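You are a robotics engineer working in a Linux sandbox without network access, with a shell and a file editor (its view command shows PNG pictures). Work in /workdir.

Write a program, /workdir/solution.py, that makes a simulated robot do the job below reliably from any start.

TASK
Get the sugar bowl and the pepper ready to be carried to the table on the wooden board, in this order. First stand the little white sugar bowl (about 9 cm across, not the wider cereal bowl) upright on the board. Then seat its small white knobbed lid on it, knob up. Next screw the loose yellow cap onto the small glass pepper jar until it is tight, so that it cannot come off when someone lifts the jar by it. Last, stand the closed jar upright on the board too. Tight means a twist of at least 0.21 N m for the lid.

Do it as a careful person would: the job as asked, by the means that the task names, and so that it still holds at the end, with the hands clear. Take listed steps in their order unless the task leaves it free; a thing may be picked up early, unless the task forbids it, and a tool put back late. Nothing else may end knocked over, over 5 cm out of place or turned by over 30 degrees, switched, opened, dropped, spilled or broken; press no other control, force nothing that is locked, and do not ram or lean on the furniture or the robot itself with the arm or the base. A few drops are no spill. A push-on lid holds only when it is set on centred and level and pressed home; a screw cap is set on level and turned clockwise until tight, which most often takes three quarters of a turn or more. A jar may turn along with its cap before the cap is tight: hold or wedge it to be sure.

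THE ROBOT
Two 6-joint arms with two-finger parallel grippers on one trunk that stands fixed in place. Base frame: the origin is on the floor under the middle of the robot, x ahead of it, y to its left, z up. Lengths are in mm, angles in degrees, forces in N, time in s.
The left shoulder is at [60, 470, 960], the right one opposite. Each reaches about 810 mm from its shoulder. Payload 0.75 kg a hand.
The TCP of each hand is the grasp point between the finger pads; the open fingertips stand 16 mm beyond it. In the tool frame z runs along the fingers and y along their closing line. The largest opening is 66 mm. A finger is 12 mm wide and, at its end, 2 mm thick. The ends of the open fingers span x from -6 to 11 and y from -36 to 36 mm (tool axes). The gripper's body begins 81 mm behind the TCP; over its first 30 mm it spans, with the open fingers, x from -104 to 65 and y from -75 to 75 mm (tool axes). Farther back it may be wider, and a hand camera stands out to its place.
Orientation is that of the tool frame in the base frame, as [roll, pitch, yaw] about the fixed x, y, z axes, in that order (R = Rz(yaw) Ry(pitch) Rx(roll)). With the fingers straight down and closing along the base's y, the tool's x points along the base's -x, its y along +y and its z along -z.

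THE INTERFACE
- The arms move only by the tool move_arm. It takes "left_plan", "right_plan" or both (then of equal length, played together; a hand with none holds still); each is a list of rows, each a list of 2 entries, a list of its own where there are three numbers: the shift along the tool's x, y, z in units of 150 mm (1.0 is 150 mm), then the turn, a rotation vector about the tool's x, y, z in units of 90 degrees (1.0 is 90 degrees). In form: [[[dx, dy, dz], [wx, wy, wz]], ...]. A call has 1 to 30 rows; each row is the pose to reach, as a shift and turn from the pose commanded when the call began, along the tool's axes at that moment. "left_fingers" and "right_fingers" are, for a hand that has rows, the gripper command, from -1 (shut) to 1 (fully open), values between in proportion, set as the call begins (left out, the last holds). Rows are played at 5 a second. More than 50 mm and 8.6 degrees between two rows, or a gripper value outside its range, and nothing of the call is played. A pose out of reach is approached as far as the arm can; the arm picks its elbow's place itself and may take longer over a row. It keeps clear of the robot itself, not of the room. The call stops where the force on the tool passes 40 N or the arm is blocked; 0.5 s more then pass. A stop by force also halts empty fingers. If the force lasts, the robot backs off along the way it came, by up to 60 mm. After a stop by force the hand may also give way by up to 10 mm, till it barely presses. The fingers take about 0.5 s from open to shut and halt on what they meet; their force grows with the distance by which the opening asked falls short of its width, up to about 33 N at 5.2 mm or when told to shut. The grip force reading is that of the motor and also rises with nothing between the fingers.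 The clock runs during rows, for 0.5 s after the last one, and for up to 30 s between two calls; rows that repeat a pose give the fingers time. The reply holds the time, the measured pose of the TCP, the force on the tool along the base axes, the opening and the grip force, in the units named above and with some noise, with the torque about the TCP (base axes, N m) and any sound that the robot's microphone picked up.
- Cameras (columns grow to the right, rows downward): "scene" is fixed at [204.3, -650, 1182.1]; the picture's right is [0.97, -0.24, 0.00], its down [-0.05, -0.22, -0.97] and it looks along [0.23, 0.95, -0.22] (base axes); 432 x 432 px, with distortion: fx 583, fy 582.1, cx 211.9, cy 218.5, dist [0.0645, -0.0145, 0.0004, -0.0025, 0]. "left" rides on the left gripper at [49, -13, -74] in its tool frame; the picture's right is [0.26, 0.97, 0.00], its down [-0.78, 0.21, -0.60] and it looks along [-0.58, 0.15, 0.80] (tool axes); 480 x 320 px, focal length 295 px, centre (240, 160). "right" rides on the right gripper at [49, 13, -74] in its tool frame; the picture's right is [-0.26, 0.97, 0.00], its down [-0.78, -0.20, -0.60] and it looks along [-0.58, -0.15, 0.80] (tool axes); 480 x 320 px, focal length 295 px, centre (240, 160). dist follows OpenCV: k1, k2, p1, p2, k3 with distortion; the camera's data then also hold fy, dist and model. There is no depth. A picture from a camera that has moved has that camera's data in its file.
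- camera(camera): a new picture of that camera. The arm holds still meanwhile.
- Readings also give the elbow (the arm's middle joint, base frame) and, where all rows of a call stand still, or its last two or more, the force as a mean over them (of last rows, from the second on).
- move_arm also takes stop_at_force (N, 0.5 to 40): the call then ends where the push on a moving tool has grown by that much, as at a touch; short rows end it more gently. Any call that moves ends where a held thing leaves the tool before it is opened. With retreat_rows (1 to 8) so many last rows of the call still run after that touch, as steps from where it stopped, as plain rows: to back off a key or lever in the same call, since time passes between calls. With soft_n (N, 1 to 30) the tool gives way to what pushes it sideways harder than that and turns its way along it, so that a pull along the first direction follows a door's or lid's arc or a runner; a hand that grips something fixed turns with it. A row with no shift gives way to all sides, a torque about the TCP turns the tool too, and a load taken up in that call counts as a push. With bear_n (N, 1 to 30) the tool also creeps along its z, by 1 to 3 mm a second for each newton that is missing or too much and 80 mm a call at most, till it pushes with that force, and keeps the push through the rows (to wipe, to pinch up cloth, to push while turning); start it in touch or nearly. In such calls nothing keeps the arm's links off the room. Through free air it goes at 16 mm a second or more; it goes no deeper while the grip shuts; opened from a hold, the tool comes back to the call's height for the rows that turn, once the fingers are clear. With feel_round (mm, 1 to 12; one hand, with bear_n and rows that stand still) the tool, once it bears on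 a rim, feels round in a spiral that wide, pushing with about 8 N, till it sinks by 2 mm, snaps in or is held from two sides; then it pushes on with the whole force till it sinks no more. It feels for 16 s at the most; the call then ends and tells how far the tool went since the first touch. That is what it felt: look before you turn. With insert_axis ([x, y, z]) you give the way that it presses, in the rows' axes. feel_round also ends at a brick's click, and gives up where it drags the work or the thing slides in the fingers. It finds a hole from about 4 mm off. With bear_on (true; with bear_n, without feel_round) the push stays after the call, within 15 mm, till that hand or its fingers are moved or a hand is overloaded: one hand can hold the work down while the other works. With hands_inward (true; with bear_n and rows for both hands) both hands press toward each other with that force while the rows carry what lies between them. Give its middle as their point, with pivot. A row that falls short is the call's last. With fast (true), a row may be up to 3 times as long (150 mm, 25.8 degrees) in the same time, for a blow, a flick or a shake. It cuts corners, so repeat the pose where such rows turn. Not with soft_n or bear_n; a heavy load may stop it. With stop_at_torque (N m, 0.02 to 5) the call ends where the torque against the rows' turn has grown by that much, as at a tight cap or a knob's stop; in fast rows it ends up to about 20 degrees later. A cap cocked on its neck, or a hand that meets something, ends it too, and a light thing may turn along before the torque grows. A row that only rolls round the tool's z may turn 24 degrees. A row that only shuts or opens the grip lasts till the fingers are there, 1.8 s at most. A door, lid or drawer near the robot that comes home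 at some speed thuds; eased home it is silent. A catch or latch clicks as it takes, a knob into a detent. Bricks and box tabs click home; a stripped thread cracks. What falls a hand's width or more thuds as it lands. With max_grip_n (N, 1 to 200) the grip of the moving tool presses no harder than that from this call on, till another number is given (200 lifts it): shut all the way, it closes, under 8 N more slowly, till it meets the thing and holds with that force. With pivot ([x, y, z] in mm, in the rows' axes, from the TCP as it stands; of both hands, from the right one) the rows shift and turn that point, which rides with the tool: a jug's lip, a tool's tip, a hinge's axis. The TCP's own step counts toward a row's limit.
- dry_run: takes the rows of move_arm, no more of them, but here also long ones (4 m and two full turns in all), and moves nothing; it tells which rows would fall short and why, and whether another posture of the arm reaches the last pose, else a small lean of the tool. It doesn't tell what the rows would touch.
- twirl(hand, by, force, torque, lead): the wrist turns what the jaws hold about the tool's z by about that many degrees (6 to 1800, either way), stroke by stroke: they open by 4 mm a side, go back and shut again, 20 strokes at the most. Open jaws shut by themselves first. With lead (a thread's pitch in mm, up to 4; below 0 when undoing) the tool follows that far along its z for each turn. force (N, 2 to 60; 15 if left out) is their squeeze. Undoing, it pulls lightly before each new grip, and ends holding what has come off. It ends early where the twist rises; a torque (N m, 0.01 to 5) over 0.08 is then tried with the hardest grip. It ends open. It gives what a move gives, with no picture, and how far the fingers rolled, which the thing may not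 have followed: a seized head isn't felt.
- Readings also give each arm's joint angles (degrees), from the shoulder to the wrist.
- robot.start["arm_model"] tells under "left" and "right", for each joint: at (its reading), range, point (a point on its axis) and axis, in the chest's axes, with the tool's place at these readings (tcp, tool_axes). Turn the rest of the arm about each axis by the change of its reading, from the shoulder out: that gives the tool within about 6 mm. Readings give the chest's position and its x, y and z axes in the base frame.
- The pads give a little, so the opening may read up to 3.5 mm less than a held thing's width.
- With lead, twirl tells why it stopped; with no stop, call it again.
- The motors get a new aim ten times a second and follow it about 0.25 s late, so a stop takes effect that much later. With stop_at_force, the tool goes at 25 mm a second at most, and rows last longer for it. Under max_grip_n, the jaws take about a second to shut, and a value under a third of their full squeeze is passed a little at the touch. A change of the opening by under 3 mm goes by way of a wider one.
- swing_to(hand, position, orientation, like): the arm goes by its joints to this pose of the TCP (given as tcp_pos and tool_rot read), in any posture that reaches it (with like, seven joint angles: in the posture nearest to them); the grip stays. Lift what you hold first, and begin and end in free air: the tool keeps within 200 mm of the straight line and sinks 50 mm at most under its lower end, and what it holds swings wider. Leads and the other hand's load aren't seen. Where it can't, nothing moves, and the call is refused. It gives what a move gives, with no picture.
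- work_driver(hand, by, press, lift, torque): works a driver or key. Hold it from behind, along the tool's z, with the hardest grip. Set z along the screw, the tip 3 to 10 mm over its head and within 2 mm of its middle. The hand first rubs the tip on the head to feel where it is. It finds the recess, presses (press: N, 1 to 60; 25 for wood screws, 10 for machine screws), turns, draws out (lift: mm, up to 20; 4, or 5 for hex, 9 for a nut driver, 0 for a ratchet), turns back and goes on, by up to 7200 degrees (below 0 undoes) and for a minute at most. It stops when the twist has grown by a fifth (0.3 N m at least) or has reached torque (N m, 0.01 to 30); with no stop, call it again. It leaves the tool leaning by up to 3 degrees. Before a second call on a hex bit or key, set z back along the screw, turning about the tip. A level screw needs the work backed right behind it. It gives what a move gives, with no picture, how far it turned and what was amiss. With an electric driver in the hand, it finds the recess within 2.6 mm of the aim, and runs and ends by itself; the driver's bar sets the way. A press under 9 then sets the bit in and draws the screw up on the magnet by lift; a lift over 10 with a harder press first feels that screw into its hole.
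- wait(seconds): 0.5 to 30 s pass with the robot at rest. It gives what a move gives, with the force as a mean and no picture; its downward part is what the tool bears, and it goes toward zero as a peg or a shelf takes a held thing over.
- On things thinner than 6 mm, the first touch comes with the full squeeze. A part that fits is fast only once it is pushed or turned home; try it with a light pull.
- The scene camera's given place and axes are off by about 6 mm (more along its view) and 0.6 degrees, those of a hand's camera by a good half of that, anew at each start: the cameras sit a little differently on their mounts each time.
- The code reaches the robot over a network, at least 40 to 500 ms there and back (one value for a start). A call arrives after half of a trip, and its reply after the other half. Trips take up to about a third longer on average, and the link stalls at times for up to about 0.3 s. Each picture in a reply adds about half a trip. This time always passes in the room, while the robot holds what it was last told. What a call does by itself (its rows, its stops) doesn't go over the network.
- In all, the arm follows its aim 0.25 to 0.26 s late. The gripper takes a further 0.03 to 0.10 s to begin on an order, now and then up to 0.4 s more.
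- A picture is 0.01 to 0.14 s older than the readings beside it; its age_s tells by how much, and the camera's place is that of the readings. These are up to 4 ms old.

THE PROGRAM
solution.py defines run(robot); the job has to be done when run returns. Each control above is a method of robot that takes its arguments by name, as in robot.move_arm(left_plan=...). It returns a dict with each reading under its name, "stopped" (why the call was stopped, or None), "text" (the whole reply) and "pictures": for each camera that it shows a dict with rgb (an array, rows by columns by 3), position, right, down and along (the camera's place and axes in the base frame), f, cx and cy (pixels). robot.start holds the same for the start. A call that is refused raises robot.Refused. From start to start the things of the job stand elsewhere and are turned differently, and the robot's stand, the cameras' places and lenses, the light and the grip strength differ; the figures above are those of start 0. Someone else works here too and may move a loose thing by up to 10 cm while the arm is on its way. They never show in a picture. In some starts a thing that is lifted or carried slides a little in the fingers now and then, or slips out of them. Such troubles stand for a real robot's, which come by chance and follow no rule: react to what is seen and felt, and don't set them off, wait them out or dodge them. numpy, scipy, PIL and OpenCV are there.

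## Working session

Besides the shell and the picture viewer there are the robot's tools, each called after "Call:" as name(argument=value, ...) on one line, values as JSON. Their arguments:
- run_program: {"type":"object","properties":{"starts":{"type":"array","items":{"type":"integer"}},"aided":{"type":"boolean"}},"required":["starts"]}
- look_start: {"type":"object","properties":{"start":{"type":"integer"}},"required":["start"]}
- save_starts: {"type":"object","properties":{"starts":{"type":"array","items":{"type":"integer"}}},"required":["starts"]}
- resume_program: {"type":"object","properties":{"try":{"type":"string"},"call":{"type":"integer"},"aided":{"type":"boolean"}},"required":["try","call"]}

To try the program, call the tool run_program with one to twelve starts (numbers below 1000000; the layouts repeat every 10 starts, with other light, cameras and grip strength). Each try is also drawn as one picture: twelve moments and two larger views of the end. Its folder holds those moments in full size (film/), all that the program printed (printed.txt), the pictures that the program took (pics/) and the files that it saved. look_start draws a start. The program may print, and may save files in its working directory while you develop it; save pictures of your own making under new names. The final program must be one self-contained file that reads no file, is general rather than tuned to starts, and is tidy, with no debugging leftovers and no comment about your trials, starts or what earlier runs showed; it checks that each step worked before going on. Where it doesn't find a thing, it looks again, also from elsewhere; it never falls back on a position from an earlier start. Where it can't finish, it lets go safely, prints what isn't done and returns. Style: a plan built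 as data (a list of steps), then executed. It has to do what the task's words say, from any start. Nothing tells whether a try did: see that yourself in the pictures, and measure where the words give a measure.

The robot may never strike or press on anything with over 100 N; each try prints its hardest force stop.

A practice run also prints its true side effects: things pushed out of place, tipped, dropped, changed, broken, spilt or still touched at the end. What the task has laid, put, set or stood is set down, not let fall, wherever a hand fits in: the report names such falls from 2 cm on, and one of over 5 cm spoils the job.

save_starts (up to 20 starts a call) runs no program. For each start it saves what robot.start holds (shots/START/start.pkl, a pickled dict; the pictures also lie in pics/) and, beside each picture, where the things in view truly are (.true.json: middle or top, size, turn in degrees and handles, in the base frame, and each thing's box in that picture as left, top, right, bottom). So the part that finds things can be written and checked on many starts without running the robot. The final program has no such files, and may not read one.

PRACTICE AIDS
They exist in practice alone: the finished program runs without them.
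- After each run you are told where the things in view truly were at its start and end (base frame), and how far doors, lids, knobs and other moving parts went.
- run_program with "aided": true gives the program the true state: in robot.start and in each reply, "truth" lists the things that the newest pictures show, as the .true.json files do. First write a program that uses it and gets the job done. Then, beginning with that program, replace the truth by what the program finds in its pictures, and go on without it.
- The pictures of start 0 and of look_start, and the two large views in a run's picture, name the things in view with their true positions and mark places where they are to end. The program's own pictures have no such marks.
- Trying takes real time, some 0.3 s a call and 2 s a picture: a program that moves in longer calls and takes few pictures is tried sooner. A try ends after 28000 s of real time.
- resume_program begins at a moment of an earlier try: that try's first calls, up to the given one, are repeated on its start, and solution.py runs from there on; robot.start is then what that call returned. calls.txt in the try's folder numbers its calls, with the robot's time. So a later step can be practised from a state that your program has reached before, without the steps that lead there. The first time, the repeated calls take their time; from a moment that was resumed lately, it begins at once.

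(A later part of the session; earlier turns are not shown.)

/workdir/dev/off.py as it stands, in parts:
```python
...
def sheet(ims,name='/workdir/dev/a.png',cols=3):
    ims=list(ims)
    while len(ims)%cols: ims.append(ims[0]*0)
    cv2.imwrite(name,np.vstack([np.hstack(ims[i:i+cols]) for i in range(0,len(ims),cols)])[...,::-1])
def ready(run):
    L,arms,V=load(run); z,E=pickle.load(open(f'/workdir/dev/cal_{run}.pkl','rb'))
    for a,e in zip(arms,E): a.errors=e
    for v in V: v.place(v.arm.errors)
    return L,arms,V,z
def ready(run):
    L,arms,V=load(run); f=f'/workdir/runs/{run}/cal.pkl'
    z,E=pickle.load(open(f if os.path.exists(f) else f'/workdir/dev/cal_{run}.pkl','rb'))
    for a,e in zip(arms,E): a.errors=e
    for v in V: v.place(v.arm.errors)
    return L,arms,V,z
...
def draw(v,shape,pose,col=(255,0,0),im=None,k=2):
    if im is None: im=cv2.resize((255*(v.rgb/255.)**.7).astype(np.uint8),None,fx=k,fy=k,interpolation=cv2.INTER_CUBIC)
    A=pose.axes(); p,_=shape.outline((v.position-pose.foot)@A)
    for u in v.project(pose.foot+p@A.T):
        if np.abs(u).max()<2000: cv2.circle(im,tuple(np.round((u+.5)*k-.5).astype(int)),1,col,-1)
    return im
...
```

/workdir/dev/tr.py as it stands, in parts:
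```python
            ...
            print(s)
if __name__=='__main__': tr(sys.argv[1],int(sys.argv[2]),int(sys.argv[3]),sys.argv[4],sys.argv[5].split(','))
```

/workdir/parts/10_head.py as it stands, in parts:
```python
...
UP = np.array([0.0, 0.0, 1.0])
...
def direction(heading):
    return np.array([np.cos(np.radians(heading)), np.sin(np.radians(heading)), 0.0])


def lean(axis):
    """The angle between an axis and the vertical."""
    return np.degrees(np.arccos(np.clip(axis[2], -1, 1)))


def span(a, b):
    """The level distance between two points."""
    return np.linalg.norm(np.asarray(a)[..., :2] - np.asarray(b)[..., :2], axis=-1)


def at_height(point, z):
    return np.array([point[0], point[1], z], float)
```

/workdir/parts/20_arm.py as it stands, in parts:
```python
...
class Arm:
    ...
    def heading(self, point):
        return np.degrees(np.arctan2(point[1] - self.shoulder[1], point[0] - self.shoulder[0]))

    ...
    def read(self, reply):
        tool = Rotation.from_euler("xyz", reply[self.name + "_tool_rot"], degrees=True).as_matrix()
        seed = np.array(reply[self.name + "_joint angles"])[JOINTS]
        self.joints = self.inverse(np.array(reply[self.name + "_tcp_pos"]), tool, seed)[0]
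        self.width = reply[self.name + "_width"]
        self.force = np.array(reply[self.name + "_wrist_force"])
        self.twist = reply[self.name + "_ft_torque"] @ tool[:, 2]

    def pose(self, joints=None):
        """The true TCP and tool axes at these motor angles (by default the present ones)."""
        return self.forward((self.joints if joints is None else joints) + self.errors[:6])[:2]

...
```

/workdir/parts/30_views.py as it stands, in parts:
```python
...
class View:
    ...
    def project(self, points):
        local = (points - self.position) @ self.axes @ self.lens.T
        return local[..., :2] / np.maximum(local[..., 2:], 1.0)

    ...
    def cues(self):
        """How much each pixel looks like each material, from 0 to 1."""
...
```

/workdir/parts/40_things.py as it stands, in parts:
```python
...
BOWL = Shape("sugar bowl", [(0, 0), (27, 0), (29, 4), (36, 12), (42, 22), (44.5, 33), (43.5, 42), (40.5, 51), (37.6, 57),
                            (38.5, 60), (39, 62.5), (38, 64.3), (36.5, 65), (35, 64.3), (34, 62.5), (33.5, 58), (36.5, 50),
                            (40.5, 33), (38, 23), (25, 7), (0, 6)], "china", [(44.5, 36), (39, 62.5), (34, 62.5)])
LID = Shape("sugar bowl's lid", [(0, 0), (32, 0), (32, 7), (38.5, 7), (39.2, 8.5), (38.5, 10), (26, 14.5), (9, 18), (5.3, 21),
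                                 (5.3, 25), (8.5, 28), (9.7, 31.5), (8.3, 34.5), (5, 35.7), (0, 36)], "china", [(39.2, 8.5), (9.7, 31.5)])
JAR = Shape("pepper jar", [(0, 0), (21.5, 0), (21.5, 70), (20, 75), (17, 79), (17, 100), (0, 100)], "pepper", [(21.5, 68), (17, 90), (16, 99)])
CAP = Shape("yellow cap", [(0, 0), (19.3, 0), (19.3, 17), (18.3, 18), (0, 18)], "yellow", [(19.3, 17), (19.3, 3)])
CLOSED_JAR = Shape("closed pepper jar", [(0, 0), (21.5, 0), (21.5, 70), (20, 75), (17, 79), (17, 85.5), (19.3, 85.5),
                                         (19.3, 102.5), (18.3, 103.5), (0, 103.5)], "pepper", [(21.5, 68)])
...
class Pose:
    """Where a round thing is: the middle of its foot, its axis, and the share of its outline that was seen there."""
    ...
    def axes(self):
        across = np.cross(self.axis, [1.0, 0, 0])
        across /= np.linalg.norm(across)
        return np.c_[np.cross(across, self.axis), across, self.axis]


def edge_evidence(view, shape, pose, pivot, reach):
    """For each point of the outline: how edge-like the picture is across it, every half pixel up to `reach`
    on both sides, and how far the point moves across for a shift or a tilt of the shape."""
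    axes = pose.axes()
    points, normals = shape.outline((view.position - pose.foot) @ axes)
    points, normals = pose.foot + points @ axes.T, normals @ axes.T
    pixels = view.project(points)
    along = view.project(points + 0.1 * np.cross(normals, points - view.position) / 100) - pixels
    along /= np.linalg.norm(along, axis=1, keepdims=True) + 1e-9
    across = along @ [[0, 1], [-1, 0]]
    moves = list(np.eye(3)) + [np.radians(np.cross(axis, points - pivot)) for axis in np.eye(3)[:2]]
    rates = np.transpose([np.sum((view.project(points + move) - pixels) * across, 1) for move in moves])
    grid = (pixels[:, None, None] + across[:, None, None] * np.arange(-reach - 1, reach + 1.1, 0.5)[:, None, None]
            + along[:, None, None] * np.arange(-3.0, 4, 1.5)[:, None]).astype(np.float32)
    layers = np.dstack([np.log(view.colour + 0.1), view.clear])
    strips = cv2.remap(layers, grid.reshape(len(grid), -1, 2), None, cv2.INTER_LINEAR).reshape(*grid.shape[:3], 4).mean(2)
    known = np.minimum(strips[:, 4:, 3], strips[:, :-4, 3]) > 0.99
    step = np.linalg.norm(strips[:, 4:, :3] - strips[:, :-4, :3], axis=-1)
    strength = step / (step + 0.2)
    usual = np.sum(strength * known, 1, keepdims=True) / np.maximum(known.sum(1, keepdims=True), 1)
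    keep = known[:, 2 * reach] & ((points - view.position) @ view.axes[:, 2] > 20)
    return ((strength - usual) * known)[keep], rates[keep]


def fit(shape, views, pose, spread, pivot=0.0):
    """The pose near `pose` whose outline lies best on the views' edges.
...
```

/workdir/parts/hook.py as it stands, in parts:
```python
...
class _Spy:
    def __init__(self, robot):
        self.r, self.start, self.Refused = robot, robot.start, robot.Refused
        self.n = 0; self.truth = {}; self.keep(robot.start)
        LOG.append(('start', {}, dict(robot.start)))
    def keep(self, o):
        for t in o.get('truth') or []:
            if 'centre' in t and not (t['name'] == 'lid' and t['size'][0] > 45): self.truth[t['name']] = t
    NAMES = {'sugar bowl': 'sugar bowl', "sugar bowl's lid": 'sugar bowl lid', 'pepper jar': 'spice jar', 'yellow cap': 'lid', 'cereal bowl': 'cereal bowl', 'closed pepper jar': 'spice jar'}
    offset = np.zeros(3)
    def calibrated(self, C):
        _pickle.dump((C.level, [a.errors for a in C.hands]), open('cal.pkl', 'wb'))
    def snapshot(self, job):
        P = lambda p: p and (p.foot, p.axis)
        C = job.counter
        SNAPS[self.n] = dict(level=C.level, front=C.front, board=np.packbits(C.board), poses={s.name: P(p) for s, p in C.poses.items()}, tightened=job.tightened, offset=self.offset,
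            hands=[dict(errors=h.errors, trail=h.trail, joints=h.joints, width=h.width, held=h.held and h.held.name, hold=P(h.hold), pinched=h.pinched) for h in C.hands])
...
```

View /workdir/dev/a.png

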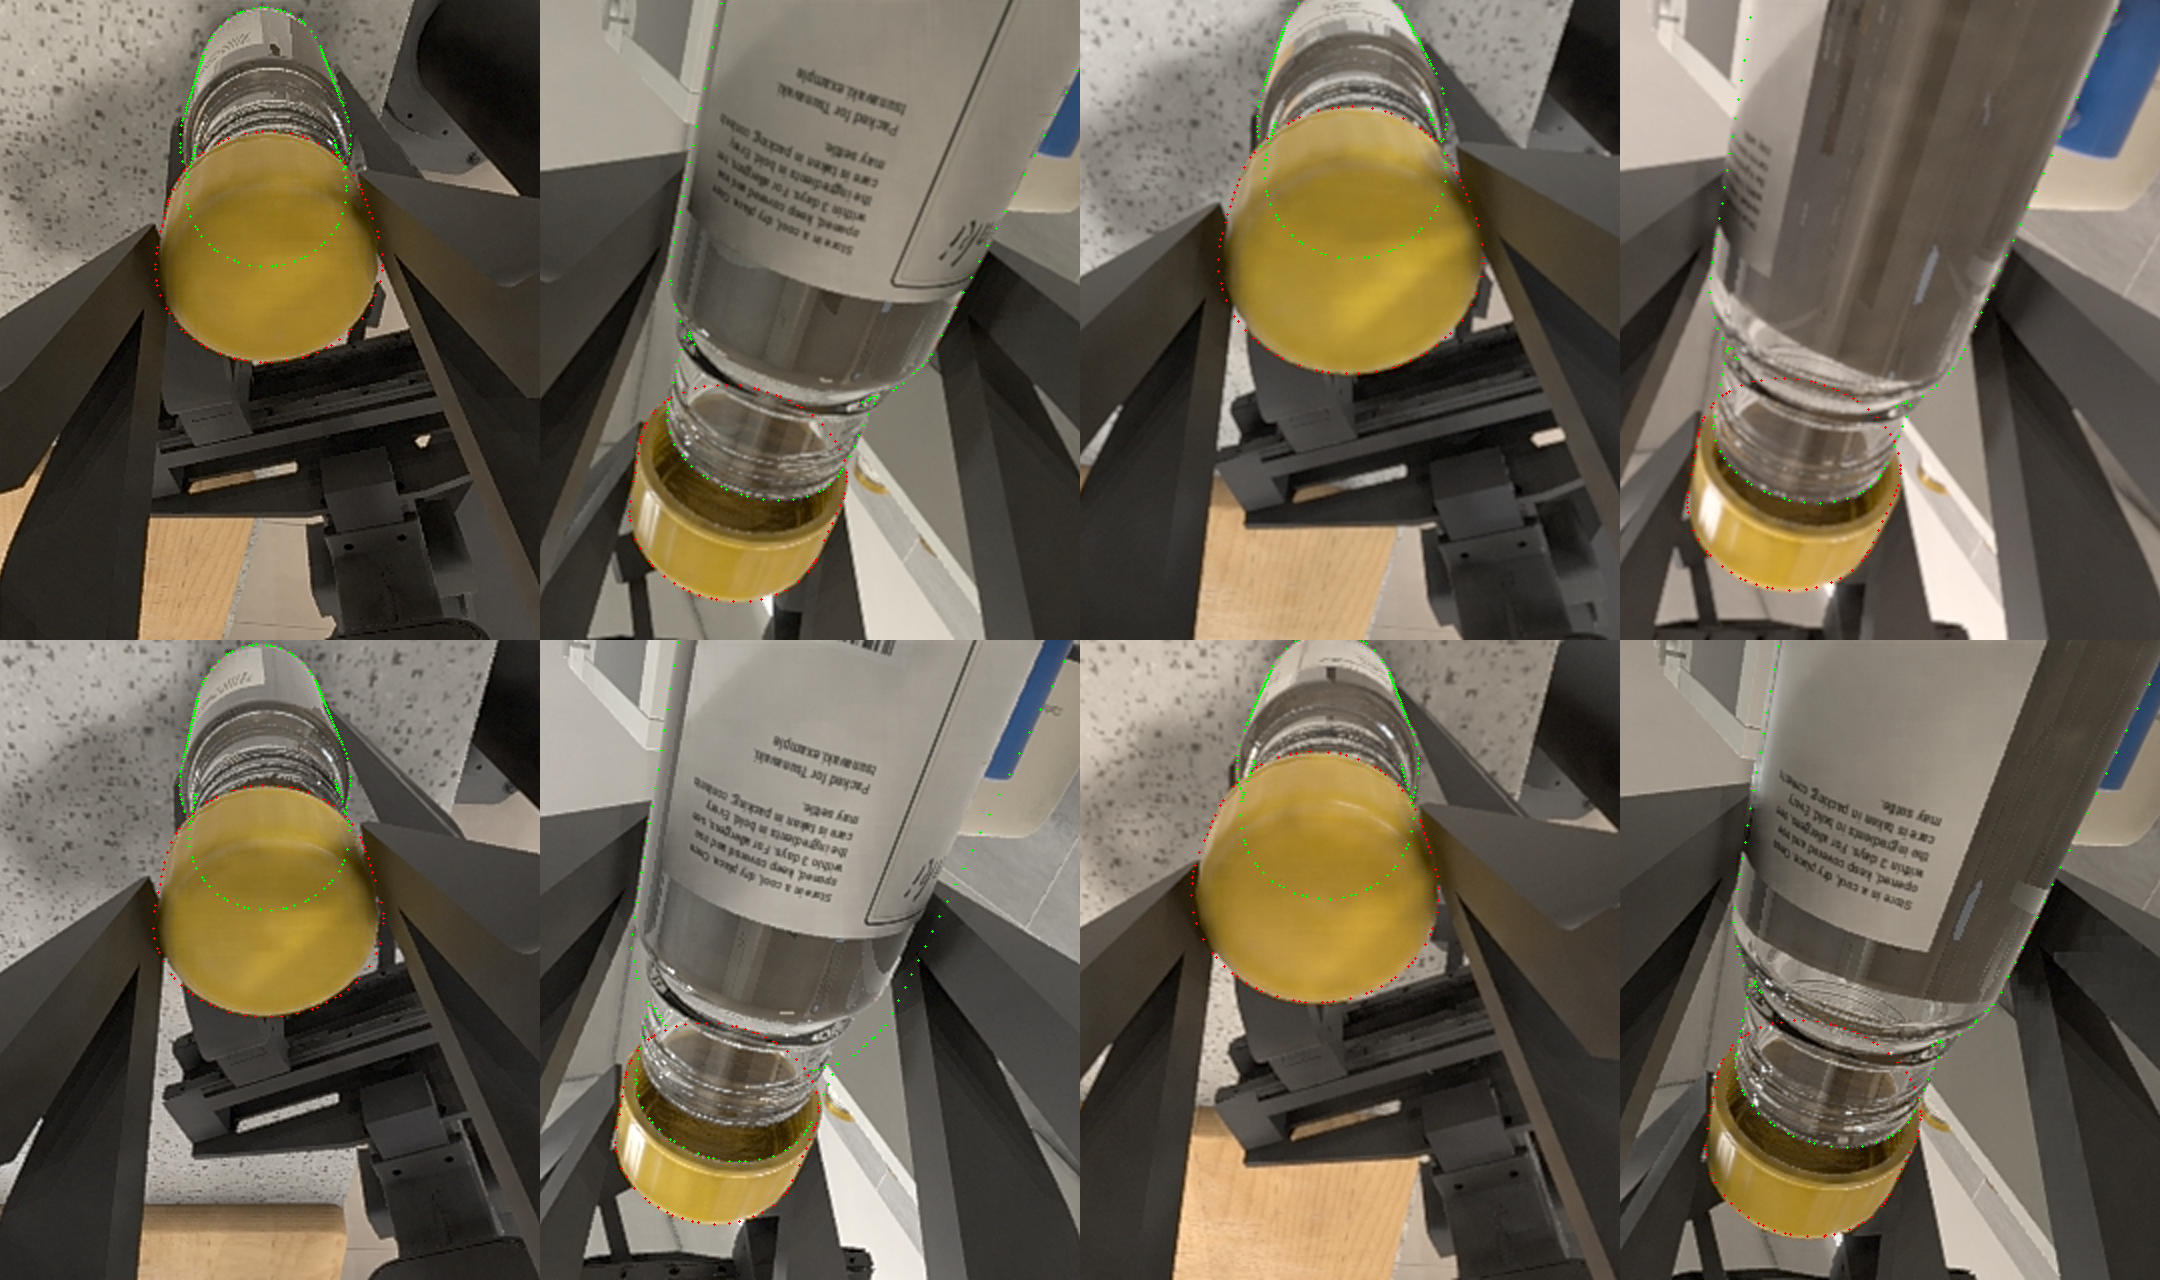

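```bash
cd /workdir && cat > dev/pres.py <<'EOF'
import sys; sys.path.insert(0,'/workdir/dev')
from off import *
import re
def filled(shape,view,pose):
    mask=np.zeros(view.grey.shape,np.uint8)
    pts=view.project(pose.foot+shape.points[::8,::6].reshape(-1,3)@pose.axes().T)
    cv2.fillConvexPoly(mask,cv2.convexHull(np.clip(pts,-2000,2000).astype(np.int32)),1)
    m=mask*view.clear
    return [np.sum(m*view.cues[k])/(m.sum()+200) for k in (shape.material,'stone','wood')]
N={'sugar bowl':BOWL,'sugar bowl lid':LID,'spice jar':JAR,'lid':CAP}
rng=np.random.default_rng(0)
for run in sys.argv[1:]:
    L,arms,V,z=ready(run); n=-1; takes=[]
    for name,k,o in L:
        if o is not None: n+=1
        elif k.startswith("('take'"): takes.append((n,k))
    T=open(f'/workdir/runs/{run}/notes.txt').read(); off=np.array([float(x) for x in re.search(r'gauge \[(.*?)\]',T).group(1).split()])
    for n,k in takes:
        v=[v for v in V if v.call==n][0]; nm='sugar bowl lid' if 'lid' in k else 'sugar bowl' if 'bowl' in k else 'spice jar' if 'jar' in k else 'lid'
        s=N[nm]; c=np.array(v.truth[nm]['centre'])+off; foot=at_height(c,z+22*(c[2]-s.height/2>z+15))
        p=fit(s,[v],Pose(foot,UP),[3,3,0,0,0]); out=f"{run[4:]} {n} {s.name[-4:]} t{lean(-v.arm.pose(v.joints)[1][:,2]):.0f} m{p.match:.2f} {np.round(filled(s,v,p),2)} |"
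        for d in (15,30,60):
            r=[]
            for a in rng.uniform(0,90)+np.arange(0,360,90):
                q=fit(s,[v],Pose(foot+d*direction(a),UP),[3,3,0,0,0])
                if span(q.foot,foot)>6: r.append((q.match,*filled(s,v,q)))
            r=np.array(r or [(0,0,0,0)]); out+=f" d{d} m{r[:,0].max():.2f} f{r[:,1].max():.2f} s{r[:,2].min():.2f}"
        print(out)
EOF
python3 dev/pres.py 015_start9 015_start7 015_start8 013_start0
```

```text
start9 37 bowl t52 m0.27 [0.81 0.18 0.  ] | d15 m0.24 f0.77 s0.22 d30 m0.20 f0.71 s0.25 d60 m0.20 f0.59 s0.33
start9 40 bowl t52 m0.27 [0.72 0.26 0.  ] | d15 m0.32 f0.73 s0.26 d30 m0.16 f0.71 s0.26 d60 m0.18 f0.73 s0.22
start9 84 bowl t52 m0.33 [0.8  0.19 0.  ] | d15 m0.15 f0.74 s0.24 d30 m0.21 f0.78 s0.21 d60 m0.22 f0.71 s0.25
start9 88 bowl t52 m0.22 [0.71 0.27 0.  ] | d15 m0.29 f0.72 s0.27 d30 m0.14 f0.70 s0.27 d60 m0.20 f0.70 s0.26
start9 131 bowl t52 m0.30 [0.8  0.19 0.  ] | d15 m0.16 f0.77 s0.21 d30 m0.20 f0.69 s0.27 d60 m0.12 f0.73 s0.24
start9 134 bowl t52 m0.29 [0.72 0.26 0.  ] | d15 m0.31 f0.72 s0.26 d30 m0.23 f0.72 s0.26 d60 m0.18 f0.73 s0.25
start9 166  lid t20 m0.81 [0.92 0.06 0.  ] | d15 m0.34 f0.85 s0.10 d30 m0.21 f0.88 s0.07 d60 m0.28 f0.55 s0.27
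start9 169  lid t20 m0.77 [0.93 0.05 0.  ] | d15 m0.26 f0.91 s0.06 d30 m0.17 f0.90 s0.08 d60 m0.42 f0.45 s0.00
start9 202  jar t85 m0.39 [0.8  0.64 0.  ] | d15 m0.45 f0.80 s0.60 d30 m0.46 f0.79 s0.50 d60 m0.40 f0.49 s0.41
start9 205  jar t85 m0.30 [0.76 0.62 0.  ] | d15 m0.42 f0.76 s0.51 d30 m0.26 f0.62 s0.51 d60 m0.29 f0.63 s0.33
start9 229  cap t0 m0.84 [0.73 0.   0.22] | d15 m0.23 f0.41 s0.25 d30 m0.17 f0.13 s0.29 d60 m0.21 f0.00 s0.00
start9 232  cap t0 m0.81 [0.74 0.   0.21] | d15 m0.25 f0.73 s0.12 d30 m0.17 f0.28 s0.39 d60 m0.28 f0.00 s0.00
start7 37 bowl t15 m0.49 [0.74 0.23 0.  ] | d15 m0.18 f0.68 s0.25 d30 m0.27 f0.68 s0.26 d60 m0.22 f0.59 s0.26
start7 40 bowl t15 m0.54 [0.73 0.25 0.  ] | d15 m0.20 f0.71 s0.25 d30 m0.24 f0.67 s0.25 d60 m0.17 f0.51 s0.20
start7 70  lid t10 m0.85 [0.9  0.07 0.  ] | d15 m0.27 f0.60 s0.37 d30 m0.26 f0.69 s0.27 d60 m0.24 f0.74 s0.20
start7 112  lid t10 m0.87 [0.94 0.05 0.  ] | d15 m0.17 f0.86 s0.12 d30 m0.21 f0.82 s0.14 d60 m0.20 f0.49 s0.00
start7 115  lid t10 m0.86 [0.89 0.05 0.  ] | d15 m0.18 f0.82 s0.16 d30 m0.20 f0.79 s0.16 d60 m0.35 f0.70 s0.18
start7 146  jar t85 m0.56 [0.86 0.46 0.  ] | d15 m0.42 f0.87 s0.40 d30 m0.35 f0.69 s0.40 d60 m0.39 f0.53 s0.62
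start7 149  jar t85 m0.40 [0.86 0.37 0.  ] | d15 m0.45 f0.88 s0.31 d30 m0.41 f0.70 s0.49 d60 m0.33 f0.91 s0.08
start7 180  cap t0 m0.84 [0.73 0.   0.23] | d15 m0.16 f0.55 s0.14 d30 m0.21 f0.09 s0.32 d60 m0.16 f0.00 s0.00
start7 185  cap t0 m0.66 [0.72 0.   0.23] | d15 m0.17 f0.73 s0.13 d30 m0.25 f0.20 s0.36 d60 m0.20 f0.00 s0.00
start8 37 bowl t25 m0.79 [0.79 0.19 0.  ] | d15 m0.33 f0.75 s0.24 d30 m0.19 f0.67 s0.30 d60 m0.27 f0.73 s0.24
start8 40 bowl t25 m0.78 [0.8  0.18 0.  ] | d15 m0.21 f0.77 s0.21 d30 m0.30 f0.69 s0.28 d60 m0.27 f0.62 s0.35
start8 71  lid t10 m0.85 [0.92 0.06 0.  ] | d15 m0.19 f0.83 s0.14 d30 m0.19 f0.88 s0.06 d60 m0.28 f0.50 s0.18
start8 74  lid t10 m0.81 [0.92 0.07 0.  ] | d15 m0.22 f0.89 s0.08 d30 m0.24 f0.84 s0.12 d60 m0.24 f0.80 s0.00
start8 105  jar t85 m0.34 [0.79 0.76 0.  ] | d15 m0.49 f0.77 s0.69 d30 m0.47 f0.76 s0.71 d60 m0.40 f0.45 s0.66
start8 107  jar t85 m0.31 [0.69 0.77 0.  ] | d15 m0.52 f0.67 s0.77 d30 m0.24 f0.67 s0.72 d60 m0.36 f0.46 s0.58
start8 136  cap t0 m0.84 [0.7  0.   0.23] | d15 m0.23 f0.51 s0.15 d30 m0.17 f0.12 s0.37 d60 m0.20 f0.00 s0.50
start8 139  cap t0 m0.47 [0.71 0.   0.21] | d15 m0.21 f0.69 s0.06 d30 m0.21 f0.16 s0.50 d60 m0.17 f0.00 s0.47
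start0 37 bowl t35 m0.42 [0.78 0.13 0.  ] | d15 m0.17 f0.83 s0.07 d30 m0.28 f0.64 s0.05 d60 m0.29 f0.43 s0.00
start0 79 bowl t15 m0.49 [0.77 0.17 0.  ] | d15 m0.25 f0.76 s0.18 d30 m0.26 f0.69 s0.23 d60 m0.29 f0.61 s0.29
start0 83 bowl t16 m0.48 [0.75 0.2  0.  ] | d15 m0.34 f0.68 s0.26 d30 m0.30 f0.69 s0.21 d60 m0.20 f0.73 s0.15
start0 117  lid t20 m0.82 [0.93 0.05 0.  ] | d15 m0.26 f0.86 s0.10 d30 m0.27 f0.78 s0.20 d60 m0.32 f0.68 s0.21
start0 120  lid t20 m0.79 [0.94 0.05 0.  ] | d15 m0.16 f0.91 s0.07 d30 m0.18 f0.91 s0.06 d60 m0.21 f0.77 s0.11
start0 153  jar t85 m0.53 [0.66 0.76 0.  ] | d15 m0.36 f0.63 s0.73 d30 m0.28 f0.55 s0.73 d60 m0.29 f0.55 s0.62
start0 155  jar t85 m0.46 [0.52 0.78 0.  ] | d15 m0.40 f0.52 s0.77 d30 m0.21 f0.52 s0.73 d60 m0.26 f0.57 s0.46
start0 187  cap t0 m0.90 [0.73 0.   0.22] | d15 m0.24 f0.73 s0.06 d30 m0.24 f0.14 s0.25 d60 m0.26 f0.00 s0.00
start0 190  cap t0 m0.90 [0.71 0.   0.26] | d15 m0.20 f0.72 s0.09 d30 m0.19 f0.24 s0.29 d60 m0.24 f0.00 s0.00
start0 264  jar t86 m0.33 [0.64 0.68 0.02] | d15 m0.49 f0.65 s0.62 d30 m0.29 f0.60 s0.60 d60 m0.23 f0.57 s0.48
start0 266  jar t86 m0.34 [0.53 0.66 0.01] | d15 m0.44 f0.55 s0.60 d30 m0.27 f0.51 s0.59 d60 m0.35 f0.67 s0.43
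start0 356  jar t85 m0.29 [0.65 0.64 0.04] | d15 m0.51 f0.65 s0.62 d30 m0.26 f0.61 s0.62 d60 m0.28 f0.56 s0.45
start0 358  jar t86 m0.32 [0.58 0.64 0.03] | d15 m0.42 f0.58 s0.61 d30 m0.25 f0.54 s0.55 d60 m0.42 f0.65 s0.43
```

```bash
cd /workdir && cat > /tmp/a.py <<'EOF'
import sys,re; sys.path.insert(0,'/workdir/dev')
from off import *
ims=[]
for run,calls,s,nm in [('015_start9',[37,40],BOWL,'sugar bowl'),('015_start9',[202,205],JAR,'spice jar'),('015_start8',[105,107],JAR,'spice jar'),('013_start0',[153,264],JAR,'spice jar'),('015_start7',[146],JAR,'spice jar')]:
    L,arms,V,z=ready(run)
    T=open(f'/workdir/runs/{run}/notes.txt').read(); off=np.array([float(x) for x in re.search(r'gauge \[(.*?)\]',T).group(1).split()])
    for v in V:
        if v.call in calls:
            ims.append(cv2.resize(draw(v,s,Pose(at_height(np.array(v.truth[nm]['centre'])+off,z),UP)),None,fx=.6,fy=.6,interpolation=cv2.INTER_AREA))
sheet(ims,cols=3)
EOF
python3 /tmp/a.py
```

```text
(no output)
```

View /workdir/dev/a.png

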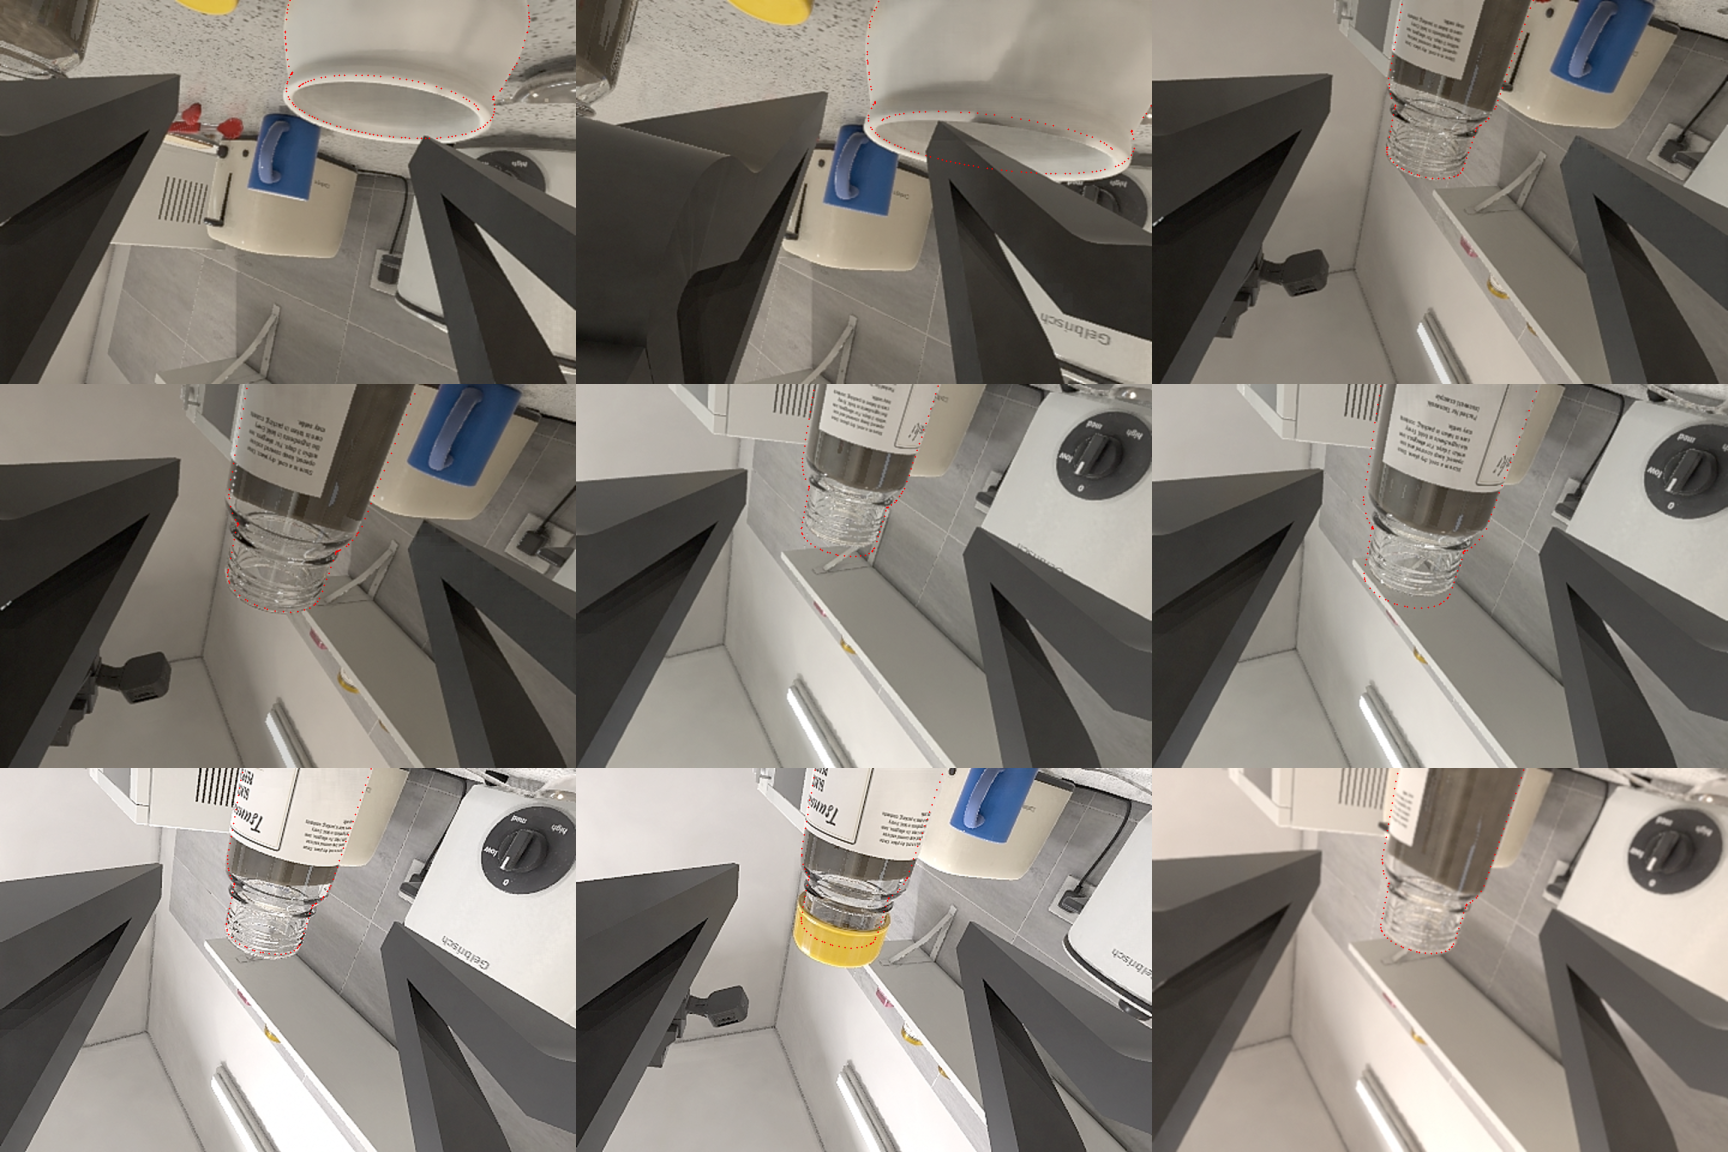

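```bash
cd /workdir && cat > dev/pres.py <<'EOF'
import sys; sys.path.insert(0,'/workdir/dev')
from off import *
import re
N={'sugar bowl':BOWL,'sugar bowl lid':LID,'spice jar':JAR,'lid':CAP}
def cases(runs):
  for run in runs:
    L,arms,V,z=ready(run); n=-1; takes=[]
    for name,k,o in L:
        if o is not None: n+=1
        elif k.startswith("('take'"): takes.append((n,k))
    T=open(f'/workdir/runs/{run}/notes.txt').read(); off=np.array([float(x) for x in re.search(r'gauge \[(.*?)\]',T).group(1).split()])
    for n,k in takes:
        v=[v for v in V if v.call==n][0]; nm='sugar bowl lid' if 'lid' in k else 'sugar bowl' if 'bowl' in k else 'spice jar' if 'jar' in k else 'lid'
        s=N[nm]; c=np.array(v.truth[nm]['centre'])+off; foot=at_height(c,z+22*(c[2]-s.height/2>z+15))
        yield run,n,(CLOSED_JAR if 'closed' in k else s),v,foot
def sides(s,v,p):
    ev,rates=edge_evidence(v,s,p,p.foot,8)
    good=(np.abs(ev.argmax(1)/2-8)<1.5)&(ev.max(1)>0.08)
    return np.mean(ev[:,14:19].max(1)) if len(ev) else 0
if __name__=='__main__':
  rng=np.random.default_rng(0)
  for run,n,s,v,foot in cases(sys.argv[1:]):
    if s in (LID,CAP): continue
    sp=[3,3,3,0,0]
    p=fit(s,[v],Pose(foot,UP),sp); out=f"{run[4:]} {n} {s.name[-4:]} t{lean(-v.arm.pose(v.joints)[1][:,2]):.0f} m{p.match:.2f} e{sides(s,v,p):.2f} {np.round(p.foot-foot,1)} |"
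    for d in (30,60,90):
        r=[]
        for a in rng.uniform(0,90)+np.arange(0,360,60):
            q=fit(s,[v],Pose(foot+d*direction(a),UP),sp)
            if span(q.foot,foot)>6: r.append((q.match,sides(s,v,q)))
        r=np.array(r or [(0,0)]); out+=f" d{d} m{r[:,0].max():.2f} e{r[:,1].max():.2f}"
    print(out)
EOF
python3 dev/pres.py 015_start9 015_start7 015_start8 013_start0 015_start4
```

```text
start9 37 bowl t52 m0.81 e0.36 [-1.2  0.4  2.7] | d30 m0.25 e0.18 d60 m0.18 e0.16 d90 m0.23 e0.11
start9 40 bowl t52 m0.84 e0.34 [-1.3  0.3  2.6] | d30 m0.27 e0.13 d60 m0.24 e0.10 d90 m0.23 e0.11
start9 84 bowl t52 m0.82 e0.36 [-1.3  0.2  2.8] | d30 m0.27 e0.16 d60 m0.14 e0.14 d90 m0.36 e0.13
start9 88 bowl t52 m0.85 e0.34 [-1.2  0.6  2.6] | d30 m0.21 e0.14 d60 m0.27 e0.14 d90 m0.22 e0.11
start9 131 bowl t52 m0.83 e0.37 [-1.   0.4  2.8] | d30 m0.25 e0.16 d60 m0.18 e0.17 d90 m0.42 e0.20
start9 134 bowl t52 m0.80 e0.34 [-1.3  0.4  2.5] | d30 m0.25 e0.14 d60 m0.25 e0.14 d90 m0.27 e0.19
start9 202  jar t85 m0.36 e0.25 [ 1.  -2.4 -1.4] | d30 m0.47 e0.21 d60 m0.47 e0.29 d90 m0.36 e0.25Traceback (most recent call last):
  File "/workdir/dev/pres.py", line 29, in <module>
    q=fit(s,[v],Pose(foot+d*direction(a),UP),sp)
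  File "parts", line 511, in fit
  File "parts", line 511, in <genexpr>
  File "parts", line 495, in edge_evidence
ValueError: cannot reshape array of size 0 into shape (0,newaxis,2)
```

```bash
cd /workdir && python3 - <<'EOF'
import re
s=open('parts/40_things.py').read()
s=s.replace("grid.reshape(len(grid), -1, 2), None","grid.reshape(-1, np.prod(grid.shape[1:3]), 2), None")
open('parts/40_things.py','w').write(s)
EOF
cat > /tmp/a.py <<'EOF'
import sys; sys.path.insert(0,'/workdir/dev')
from pres import *
def band(v,foot,lo=57,hi=66):
    h=np.degrees(np.arctan2(*(v.position-foot)[1::-1]))
    pts=np.array([foot+21*direction(h+a)+z*UP for a in range(-50,51,5) for z in np.linspace(lo,hi,6)])
    px=v.project(pts).astype(np.float32)[None]
    c=cv2.remap(np.dstack([v.colour,v.clear]).astype(np.float32),px,None,cv2.INTER_LINEAR)[0]
    light=c[:,:3].mean(1); warm=(c[:,0]-c[:,2])/(c[:,0]+0.05)
    return np.median(light),np.median(warm),np.mean((light<0.62)&(warm>0.07)&(c[:,3]>0.9))
rng=np.random.default_rng(0)
for run,n,s,v,foot in cases(sys.argv[1:]):
    if s not in (JAR,CLOSED_JAR): continue
    out=f"{run} {n} {np.round(band(v,foot),2)}"
    h=v.arm.heading(foot)
    for d in (20,40,70): out+=f" | d{d} "+' '.join('%2d'%(99*band(v,foot+d*direction(h+a))[2]) for a in range(0,360,45))
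    print(out)
EOF
python3 /tmp/a.py 015_start9 015_start7 015_start8 013_start0 015_start4 013_start3 013_start6 014_start1 010_start5 010_start2 2>&1 | tail -32
```

```text
015_start7 146 [0.44 0.14 0.79] | d20 74 66 47 45 35 29 36 53 | d40 75 44  4 11  0  2  0  3 | d70 74  9  0  0  0  0  0  0
015_start7 149 [0.41 0.15 0.82] | d20 76 74 50 35 11 23 37 51 | d40 75 55  4  8  0  0  0  4 | d70 80 24  0  0  0  0  0  0
015_start8 105 [0.43 0.14 0.77] | d20 49 60 46 44 36 36 28 39 | d40 23 22  0  9  0  3  0  8 | d70  0  0  0  0  0  0  0  0
015_start8 107 [0.42 0.13 0.69] | d20 35 55 47 35 18 28 19 22 | d40  0 15  4  4  0  1  0  3 | d70  2  0  0  0  0  0  0  0
013_start0 153 [0.46 0.07 0.52] | d20 11 18 28 33 37 37 23 14 | d40  0  1  3  5  0 10  0  0 | d70  0  0  0  0  0  0  0  0
013_start0 155 [0.43 0.07 0.49] | d20  2  8 24 29 13 29 17  4 | d40  1  1  2  2  0  2  0  0 | d70  0  0  0  0  0  0  0  0
013_start0 264 [0.43 0.05 0.39] | d20  7 15 27 34 34 26  7  7 | d40  0  0  2  7 13  3  0  0 | d70  2  0  0  0  0  0  0  0
013_start0 266 [0.58 0.02 0.26] | d20  1  6 22 29 18 22  0  1 | d40  0  0  3  4 13  6  0  0 | d70  0  0  0  0  0  0  0  0
013_start0 356 [0.43 0.05 0.4 ] | d20  3 14 27 35 27 23  8  5 | d40  0  0  2  7 20  3  0  0 | d70  0  0  0  0  0  0  0  0
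013_start0 358 [0.57 0.01 0.26] | d20  0  4 21 29 22 22  0  0 | d40  0  0  2  4 15  3  0  0 | d70  0  0  0  0  0  0  0  0
015_start4 103 [0.4  0.1  0.62] | d20 37 40 37 52 57 44 27 29 | d40 10 11  1 11  8  8  0  7 | d70  0  0  3  0  0  0  0  0
015_start4 106 [0.39 0.08 0.55] | d20 16 31 36 47 25 36 15 12 | d40  0  3  5  6  0  3  0  1 | d70  0  0  0  0  0  0  0  0
013_start3 137 [0.41 0.13 0.88] | d20 69 47 40 42 35 33 36 46 | d40 56 11  0 10  0  5  0 35 | d70 62  0  0  0  0  0  0  1
013_start3 139 [0.41 0.12 0.82] | d20 49 40 40 40 18 25 31 41 | d40 55  3  1  5  0  2  0 32 | d70 74  1  0  0  0  0  0  0
013_start3 249 [0.38 0.1  0.62] | d20 43 40 36 39 32 29 10 29 | d40 41  8  0  9 12  4  0 13 | d70 58  0  0  0  0  0  0  0
013_start3 252 [0.41 0.06 0.47] | d20 23 28 36 29 18 22  0 14 | d40 18  0  0  3  3  8  0  3 | d70 25  0  0  0  0  0  0  0
013_start3 340 [0.38 0.09 0.63] | d20 43 48 44 43 33 30 13 32 | d40 49 11  0 11 18  3  0 14 | d70 63  0  0  0  0  0  0  0
013_start3 343 [0.38 0.05 0.43] | d20 26 30 38 34 24 24  0 15 | d40 28  6  0  7  3  6  0  2 | d70 47  0  0  0  0  0  0  0
013_start6 136 [0.39 0.08 0.57] | d20 52 50 40 47 35 29 22 36 | d40 56  8  0 12  0  0  0 16 | d70 78  3  0  0  0  0  0  0
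013_start6 140 [0.41 0.06 0.44] | d20 22 36 43 33 11 22  1 17 | d40 33  4  0  6  0  0  0  0 | d70 55  0  0  0  0  0  0  0
013_start6 249 [0.39 0.08 0.57] | d20 48 48 40 44 32 29 15 37 | d40 52  5  0 11 15  1  0 15 | d70 78  0  0  0  0  0  0  0
013_start6 252 [0.42 0.07 0.5 ] | d20 32 40 44 38 17 25  8 24 | d40 44  4  0  7  7  3  0  7 | d70 73  0  0  0  0  0  0  0
013_start6 333 [0.4  0.08 0.63] | d20 49 47 40 47 33 31 18 39 | d40 57  5  0 11 12  1  0 17 | d70 80  0  0  0  0  0  0  0
013_start6 336 [0.43 0.06 0.41] | d20 22 33 40 31 18 25  2 16 | d40 36  9  2  7  3  3  0  3 | d70 67  0  0  0  0  0  0  0
Traceback (most recent call last):
  File "/tmp/a.py", line 11, in <module>
    for run,n,s,v,foot in cases(sys.argv[1:]):
                          ~~~~~^^^^^^^^^^^^^^
  File "/workdir/dev/pres.py", line 10, in cases
    elif k.startswith("('take'"): takes.append((n,k))
         ^^^^^^^^^^^^
AttributeError: 'tuple' object has no attribute 'startswith'
```

```bash
cd /workdir && python3 - <<'EOF'
s=open('parts/40_things.py').read()
s=s.replace("""    points, normals = pose.foot + points @ axes.T, normals @ axes.T
    pixels""","""    points, normals = pose.foot + points @ axes.T, normals @ axes.T
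    if not len(points):
        return np.zeros((0, 4 * reach + 1)), np.zeros((0, 5))
    pixels""").replace("grid.reshape(-1, np.prod(grid.shape[1:3]), 2), None","grid.reshape(len(grid), -1, 2), None")
open('parts/40_things.py','w').write(s)
EOF
sed -i "s/elif k.startswith(\"('take'\")/elif str(k).startswith(\"('take'\")/" dev/pres.py
cat > /tmp/a.py <<'EOF'
import sys; sys.path.insert(0,'/workdir/dev')
from pres import *
rng=np.random.default_rng(0)
runs=sys.argv[1:]
R={}
for run,n,s,v,foot in cases(runs):
    if s in (JAR,CLOSED_JAR): continue
    p=fit(s,[v],Pose(foot,UP),[3,3,2,0,0]); f=[fit(s,[v],Pose(foot+d*direction(rng.uniform(0,360)),UP),[3,3,2,0,0]).match for d in (30,45,60,75,90)]
    R.setdefault(s.name,[]).append((p.match,max(f),*(p.foot-foot)))
for k,r in R.items(): r=np.array(r); print(k,'true',np.sort(r[:,0])[:6],'false',np.sort(r[:,1])[-6:],'mean',r[:,2:].mean(0),'sd',r[:,2:].std(0))
for run in runs:
    L,arms,V,z=ready(run); n=-1; T=open(f'/workdir/runs/{run}/notes.txt').read(); off=np.array([float(x) for x in re.search(r'gauge \[(.*?)\]',T).group(1).split()])
    for name,k,o in L:
        if o is not None: n+=1
        elif str(k).startswith("('refit'") and 'jar' in k:
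            s=CLOSED_JAR if 'closed' in k else JAR; v=[v for v in V if v.call<=n][-1]
            c=np.array(v.truth['spice jar']['centre'])+off; foot=at_height(c,z+22*(c[2]-50>z+15))
            p=fit(s,[v],Pose(foot,UP),[3,3,0,0,0]); f=[fit(s,[v],Pose(foot+d*direction(rng.uniform(0,360)),UP),[3,3,0,0,0]).match for d in (20,30,30,45,45,60,75,90)]
            print(run,s.name,v.arm.name,'%.2f'%p.match,p.foot-foot,'false %.2f'%max(f))
EOF
python3 /tmp/a.py 015_start9 015_start7 015_start8 013_start0 015_start4 013_start3 013_start6 014_start1
```

```text
sugar bowl true [0.42 0.54 0.55 0.56 0.58 0.63] false [0.3  0.3  0.31 0.31 0.32 0.33] mean [-1.05  0.29  1.87] sd [0.74 0.63 0.77]
sugar bowl's lid true [0.76 0.8  0.81 0.81 0.82 0.83] false [0.27 0.29 0.3  0.3  0.35 0.35] mean [-0.08  0.16  0.46] sd [0.47 1.44 0.62]
yellow cap true [0.72 0.74 0.78 0.8  0.81 0.82] false [0.26 0.26 0.26 0.29 0.3  0.3 ] mean [ 0.04  0.08 -1.14] sd [0.94 0.33 0.79]
015_start9 pepper jar right 0.41 [0.22 0.08 0.  ] false 0.32
015_start9 closed pepper jar left 0.68 [3.3  0.13 0.  ] false 0.25
015_start7 pepper jar right 0.48 [ 0.02 -0.66  0.  ] false 0.33
015_start7 closed pepper jar left 0.61 [-1.73  0.38  0.  ] false 0.45
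015_start8 pepper jar right 0.33 [-1.43  0.16  0.  ] false 0.34
015_start8 closed pepper jar left 0.42 [-3.33 -2.88  0.  ] false 0.41
013_start0 pepper jar right 0.46 [5.21 4.57 0.  ] false 0.30
013_start0 closed pepper jar right 0.31 [5.99 7.32 0.  ] false 0.33
013_start0 closed pepper jar right 0.48 [3.7  2.86 0.  ] false 0.27
013_start0 closed pepper jar right 0.24 [5.34 2.63 0.  ] false 0.37
013_start0 closed pepper jar right 0.55 [-0.88  1.11  0.  ] false 0.28
013_start0 closed pepper jar right 0.52 [0.23 1.33 0.  ] false 0.30
013_start0 closed pepper jar left 0.09 [-0.11  3.82  0.  ] false 0.29
015_start4 pepper jar right 0.43 [0.54 0.47 0.  ] false 0.46
015_start4 closed pepper jar left 0.55 [-0.8  -0.78  0.  ] false 0.31
013_start3 pepper jar right 0.50 [2.81 2.43 0.  ] false 0.31
013_start3 closed pepper jar right 0.39 [6.08 3.68 0.  ] false 0.35
013_start3 closed pepper jar right 0.56 [2.83 2.69 0.  ] false 0.30
013_start3 closed pepper jar right 0.48 [4.4  1.63 0.  ] false 0.38
013_start3 closed pepper jar right 0.67 [-0.16  0.59  0.  ] false 0.42
013_start3 closed pepper jar right 0.42 [3.5  3.74 0.  ] false 0.29
013_start6 pepper jar right 0.49 [5.21 2.6  0.  ] false 0.41
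013_start6 closed pepper jar right 0.35 [-1.96 -1.77  0.  ] false 0.35
013_start6 closed pepper jar right 0.66 [1.52 0.39 0.  ] false 0.38
013_start6 closed pepper jar right 0.40 [6.63 1.5  0.  ] false 0.28
013_start6 closed pepper jar right 0.61 [1.61 0.29 0.  ] false 0.33
013_start6 closed pepper jar right 0.32 [5.78 3.83 0.  ] false 0.37
```

```bash
cd /workdir && cat > /tmp/a.py <<'EOF'
import sys; sys.path.insert(0,'/workdir/dev')
from pres import *
rng=np.random.default_rng(0)
runs=sys.argv[1:]
for run in runs:
    L,arms,V,z=ready(run); n=-1; T=open(f'/workdir/runs/{run}/notes.txt').read(); off=np.array([float(x) for x in re.search(r'gauge \[(.*?)\]',T).group(1).split()])
    for name,k,o in L:
        if o is not None: n+=1
        elif str(k).startswith("('refit'") and 'jar' in k:
            s=CLOSED_JAR if 'closed' in k else JAR; v=[v for v in V if v.call<=n][-3:]
            if run<'015' and s is CLOSED_JAR: continue
            c=np.array(v[-1].truth['spice jar']['centre'])+off; foot=at_height(c,z+22*(c[2]-50>z+15))
            p=fit(s,v,Pose(foot,UP),[3,3,0,0,0]); f=[fit(s,v,Pose(foot+d*direction(rng.uniform(0,360)),UP),[3,3,0,0,0]).match for d in (20,30,30,45,45,60,60,75,90,90)]
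            print(run,s.name,v[0].arm.name,'%.2f'%p.match,p.foot-foot,'false %.2f'%max(f))
def band(v,foot,lo,hi,r):
    h=np.degrees(np.arctan2(*(v.position-foot)[1::-1]))
    pts=np.array([foot+r*direction(h+a)+z*UP for a in range(-50,51,5) for z in np.linspace(lo,hi,8)])
    px=v.project(pts).astype(np.float32)[None]
    g=cv2.GaussianBlur(v.grey,(0,0),0.8); tex=cv2.blur(np.abs(g-cv2.GaussianBlur(g,(0,0),2.5)),(5,5))
    c=cv2.remap(np.dstack([v.colour,v.clear,tex]).astype(np.float32),px,None,cv2.INTER_LINEAR)[0]
    return np.mean((c[:,:3].mean(1)<0.55)*c[:,3]),np.mean((c[:,4]>0.025)*c[:,3]),np.median(c[:,4])
for run,n,s,v,foot in cases(runs):
    if s is not JAR: continue
    F=lambda f:min(band(v,f,57,66,21)[0],band(v,f,78,98,16)[1])
    out=f"{run} {n} {band(v,foot,57,66,21)[0]:.2f} {np.round(band(v,foot,78,98,16)[1:],3)}"
    h=v.arm.heading(foot)
    for d in (20,40,70): out+=f" | d{d} "+' '.join('%2d'%(99*F(foot+d*direction(h+a))) for a in range(0,360,45))
    print(out)
EOF
python3 /tmp/a.py 015_start9 015_start7 015_start8 013_start0 015_start4 013_start3 013_start6 014_start1
```

```text
015_start9 pepper jar right 0.44 [0.29 0.35 0.  ] false 0.25
015_start9 closed pepper jar left 0.62 [2.72 0.17 0.  ] false 0.22
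015_start7 pepper jar right 0.46 [ 0.4  -0.79  0.  ] false 0.23
015_start7 closed pepper jar left 0.51 [-1.02  0.24  0.  ] false 0.34
015_start8 pepper jar right 0.44 [1.04 1.9  0.  ] false 0.25
015_start8 closed pepper jar left 0.54 [-3.33 -3.02  0.  ] false 0.27
013_start0 pepper jar right 0.29 [-0.95  0.99  0.  ] false 0.26
015_start4 pepper jar right 0.42 [0.92 1.2  0.  ] false 0.24
015_start4 closed pepper jar left 0.59 [-1.12 -0.56  0.  ] false 0.26
013_start3 pepper jar right 0.38 [1.26 1.58 0.  ] false 0.24
013_start6 pepper jar right 0.29 [ 0.11 -0.01  0.  ] false 0.29
015_start9 202 0.74 [0.96 0.06] | d20 41 53 47 29 39 33 29 26 | d40 17 57  5  8  7 10  0  4 | d70  4 16  0  0  2  0  0  0
015_start9 205 0.78 [0.94 0.06] | d20 31 34 38 30 24 26 28 19 | d40 14 46  4  6  5  5  0  0 | d70  4 23  0  0  0  0  0  0
015_start7 146 0.84 [0.83 0.04] | d20 77 75 46 47 38 28 34 50 | d40 75 51  4 13  2  4  0  2 | d70 71  9  0  0  5  0  0  0
015_start7 149 0.82 [0.96 0.05] | d20 76 75 51 35 15 23 37 50 | d40 75 48  4  9  4  4  0  4 | d70 57 28  0  0  0  0  0  0
015_start8 105 0.93 [0.89 0.05] | d20 70 64 46 47 45 39 28 52 | d40 34 26 11 10  2  8  0 15 | d70  0  0  0  0  3  0  0  0
015_start8 107 0.94 [0.86 0.06] | d20 53 54 48 37 21 33 41 45 | d40  0 14  4  6  4  4  0 10 | d70  0  5  0  0  0  0  0  0
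013_start0 153 0.61 [0.96 0.06] | d20 10 18 28 35 45 45 30 19 | d40  0  1  7  7  7 15  0  1 | d70  0  0  0  0  8  0  0  0
013_start0 155 0.63 [0.99 0.09] | d20  1  8 25 30 27 34 28  9 | d40  2  0  2  4  7  7  0  2 | d70  2 15  0  0  1  0  0  0
015_start4 103 0.88 [0.92 0.05] | d20 47 39 38 54 68 55 42 38 | d40  6 12  1 12 12 17  0 10 | d70  0  0  0  0  5  0  0  0
015_start4 106 0.88 [0.95 0.05] | d20 28 32 41 48 41 37 41 30 | d40  0  3  6 14  3  8  0  3 | d70  0  0  0  0  0  0  0  0
013_start3 137 0.92 [0.96 0.07] | d20 69 45 41 43 40 34 35 45 | d40 55  9  8  8  2  9  0 29 | d70 66  0  0  0  7  0  0  1
013_start3 139 0.90 [0.98 0.07] | d20 60 46 41 37 22 31 40 53 | d40 63  2  1  5  8  2  0 33 | d70 43 22  0  0  0  0  0  0
013_start6 136 0.95 [0.79 0.03] | d20 76 55 44 53 53 46 44 61 | d40 74  6  0 12  1 10  0 33 | d70 74  2  0  1  4  0  0  0
013_start6 140 0.93 [0.88 0.04] | d20 71 52 46 42 23 30 39 60 | d40 67  4  1 15  1  2  0 33 | d70 34  0  0  0  0  0  0  0
```

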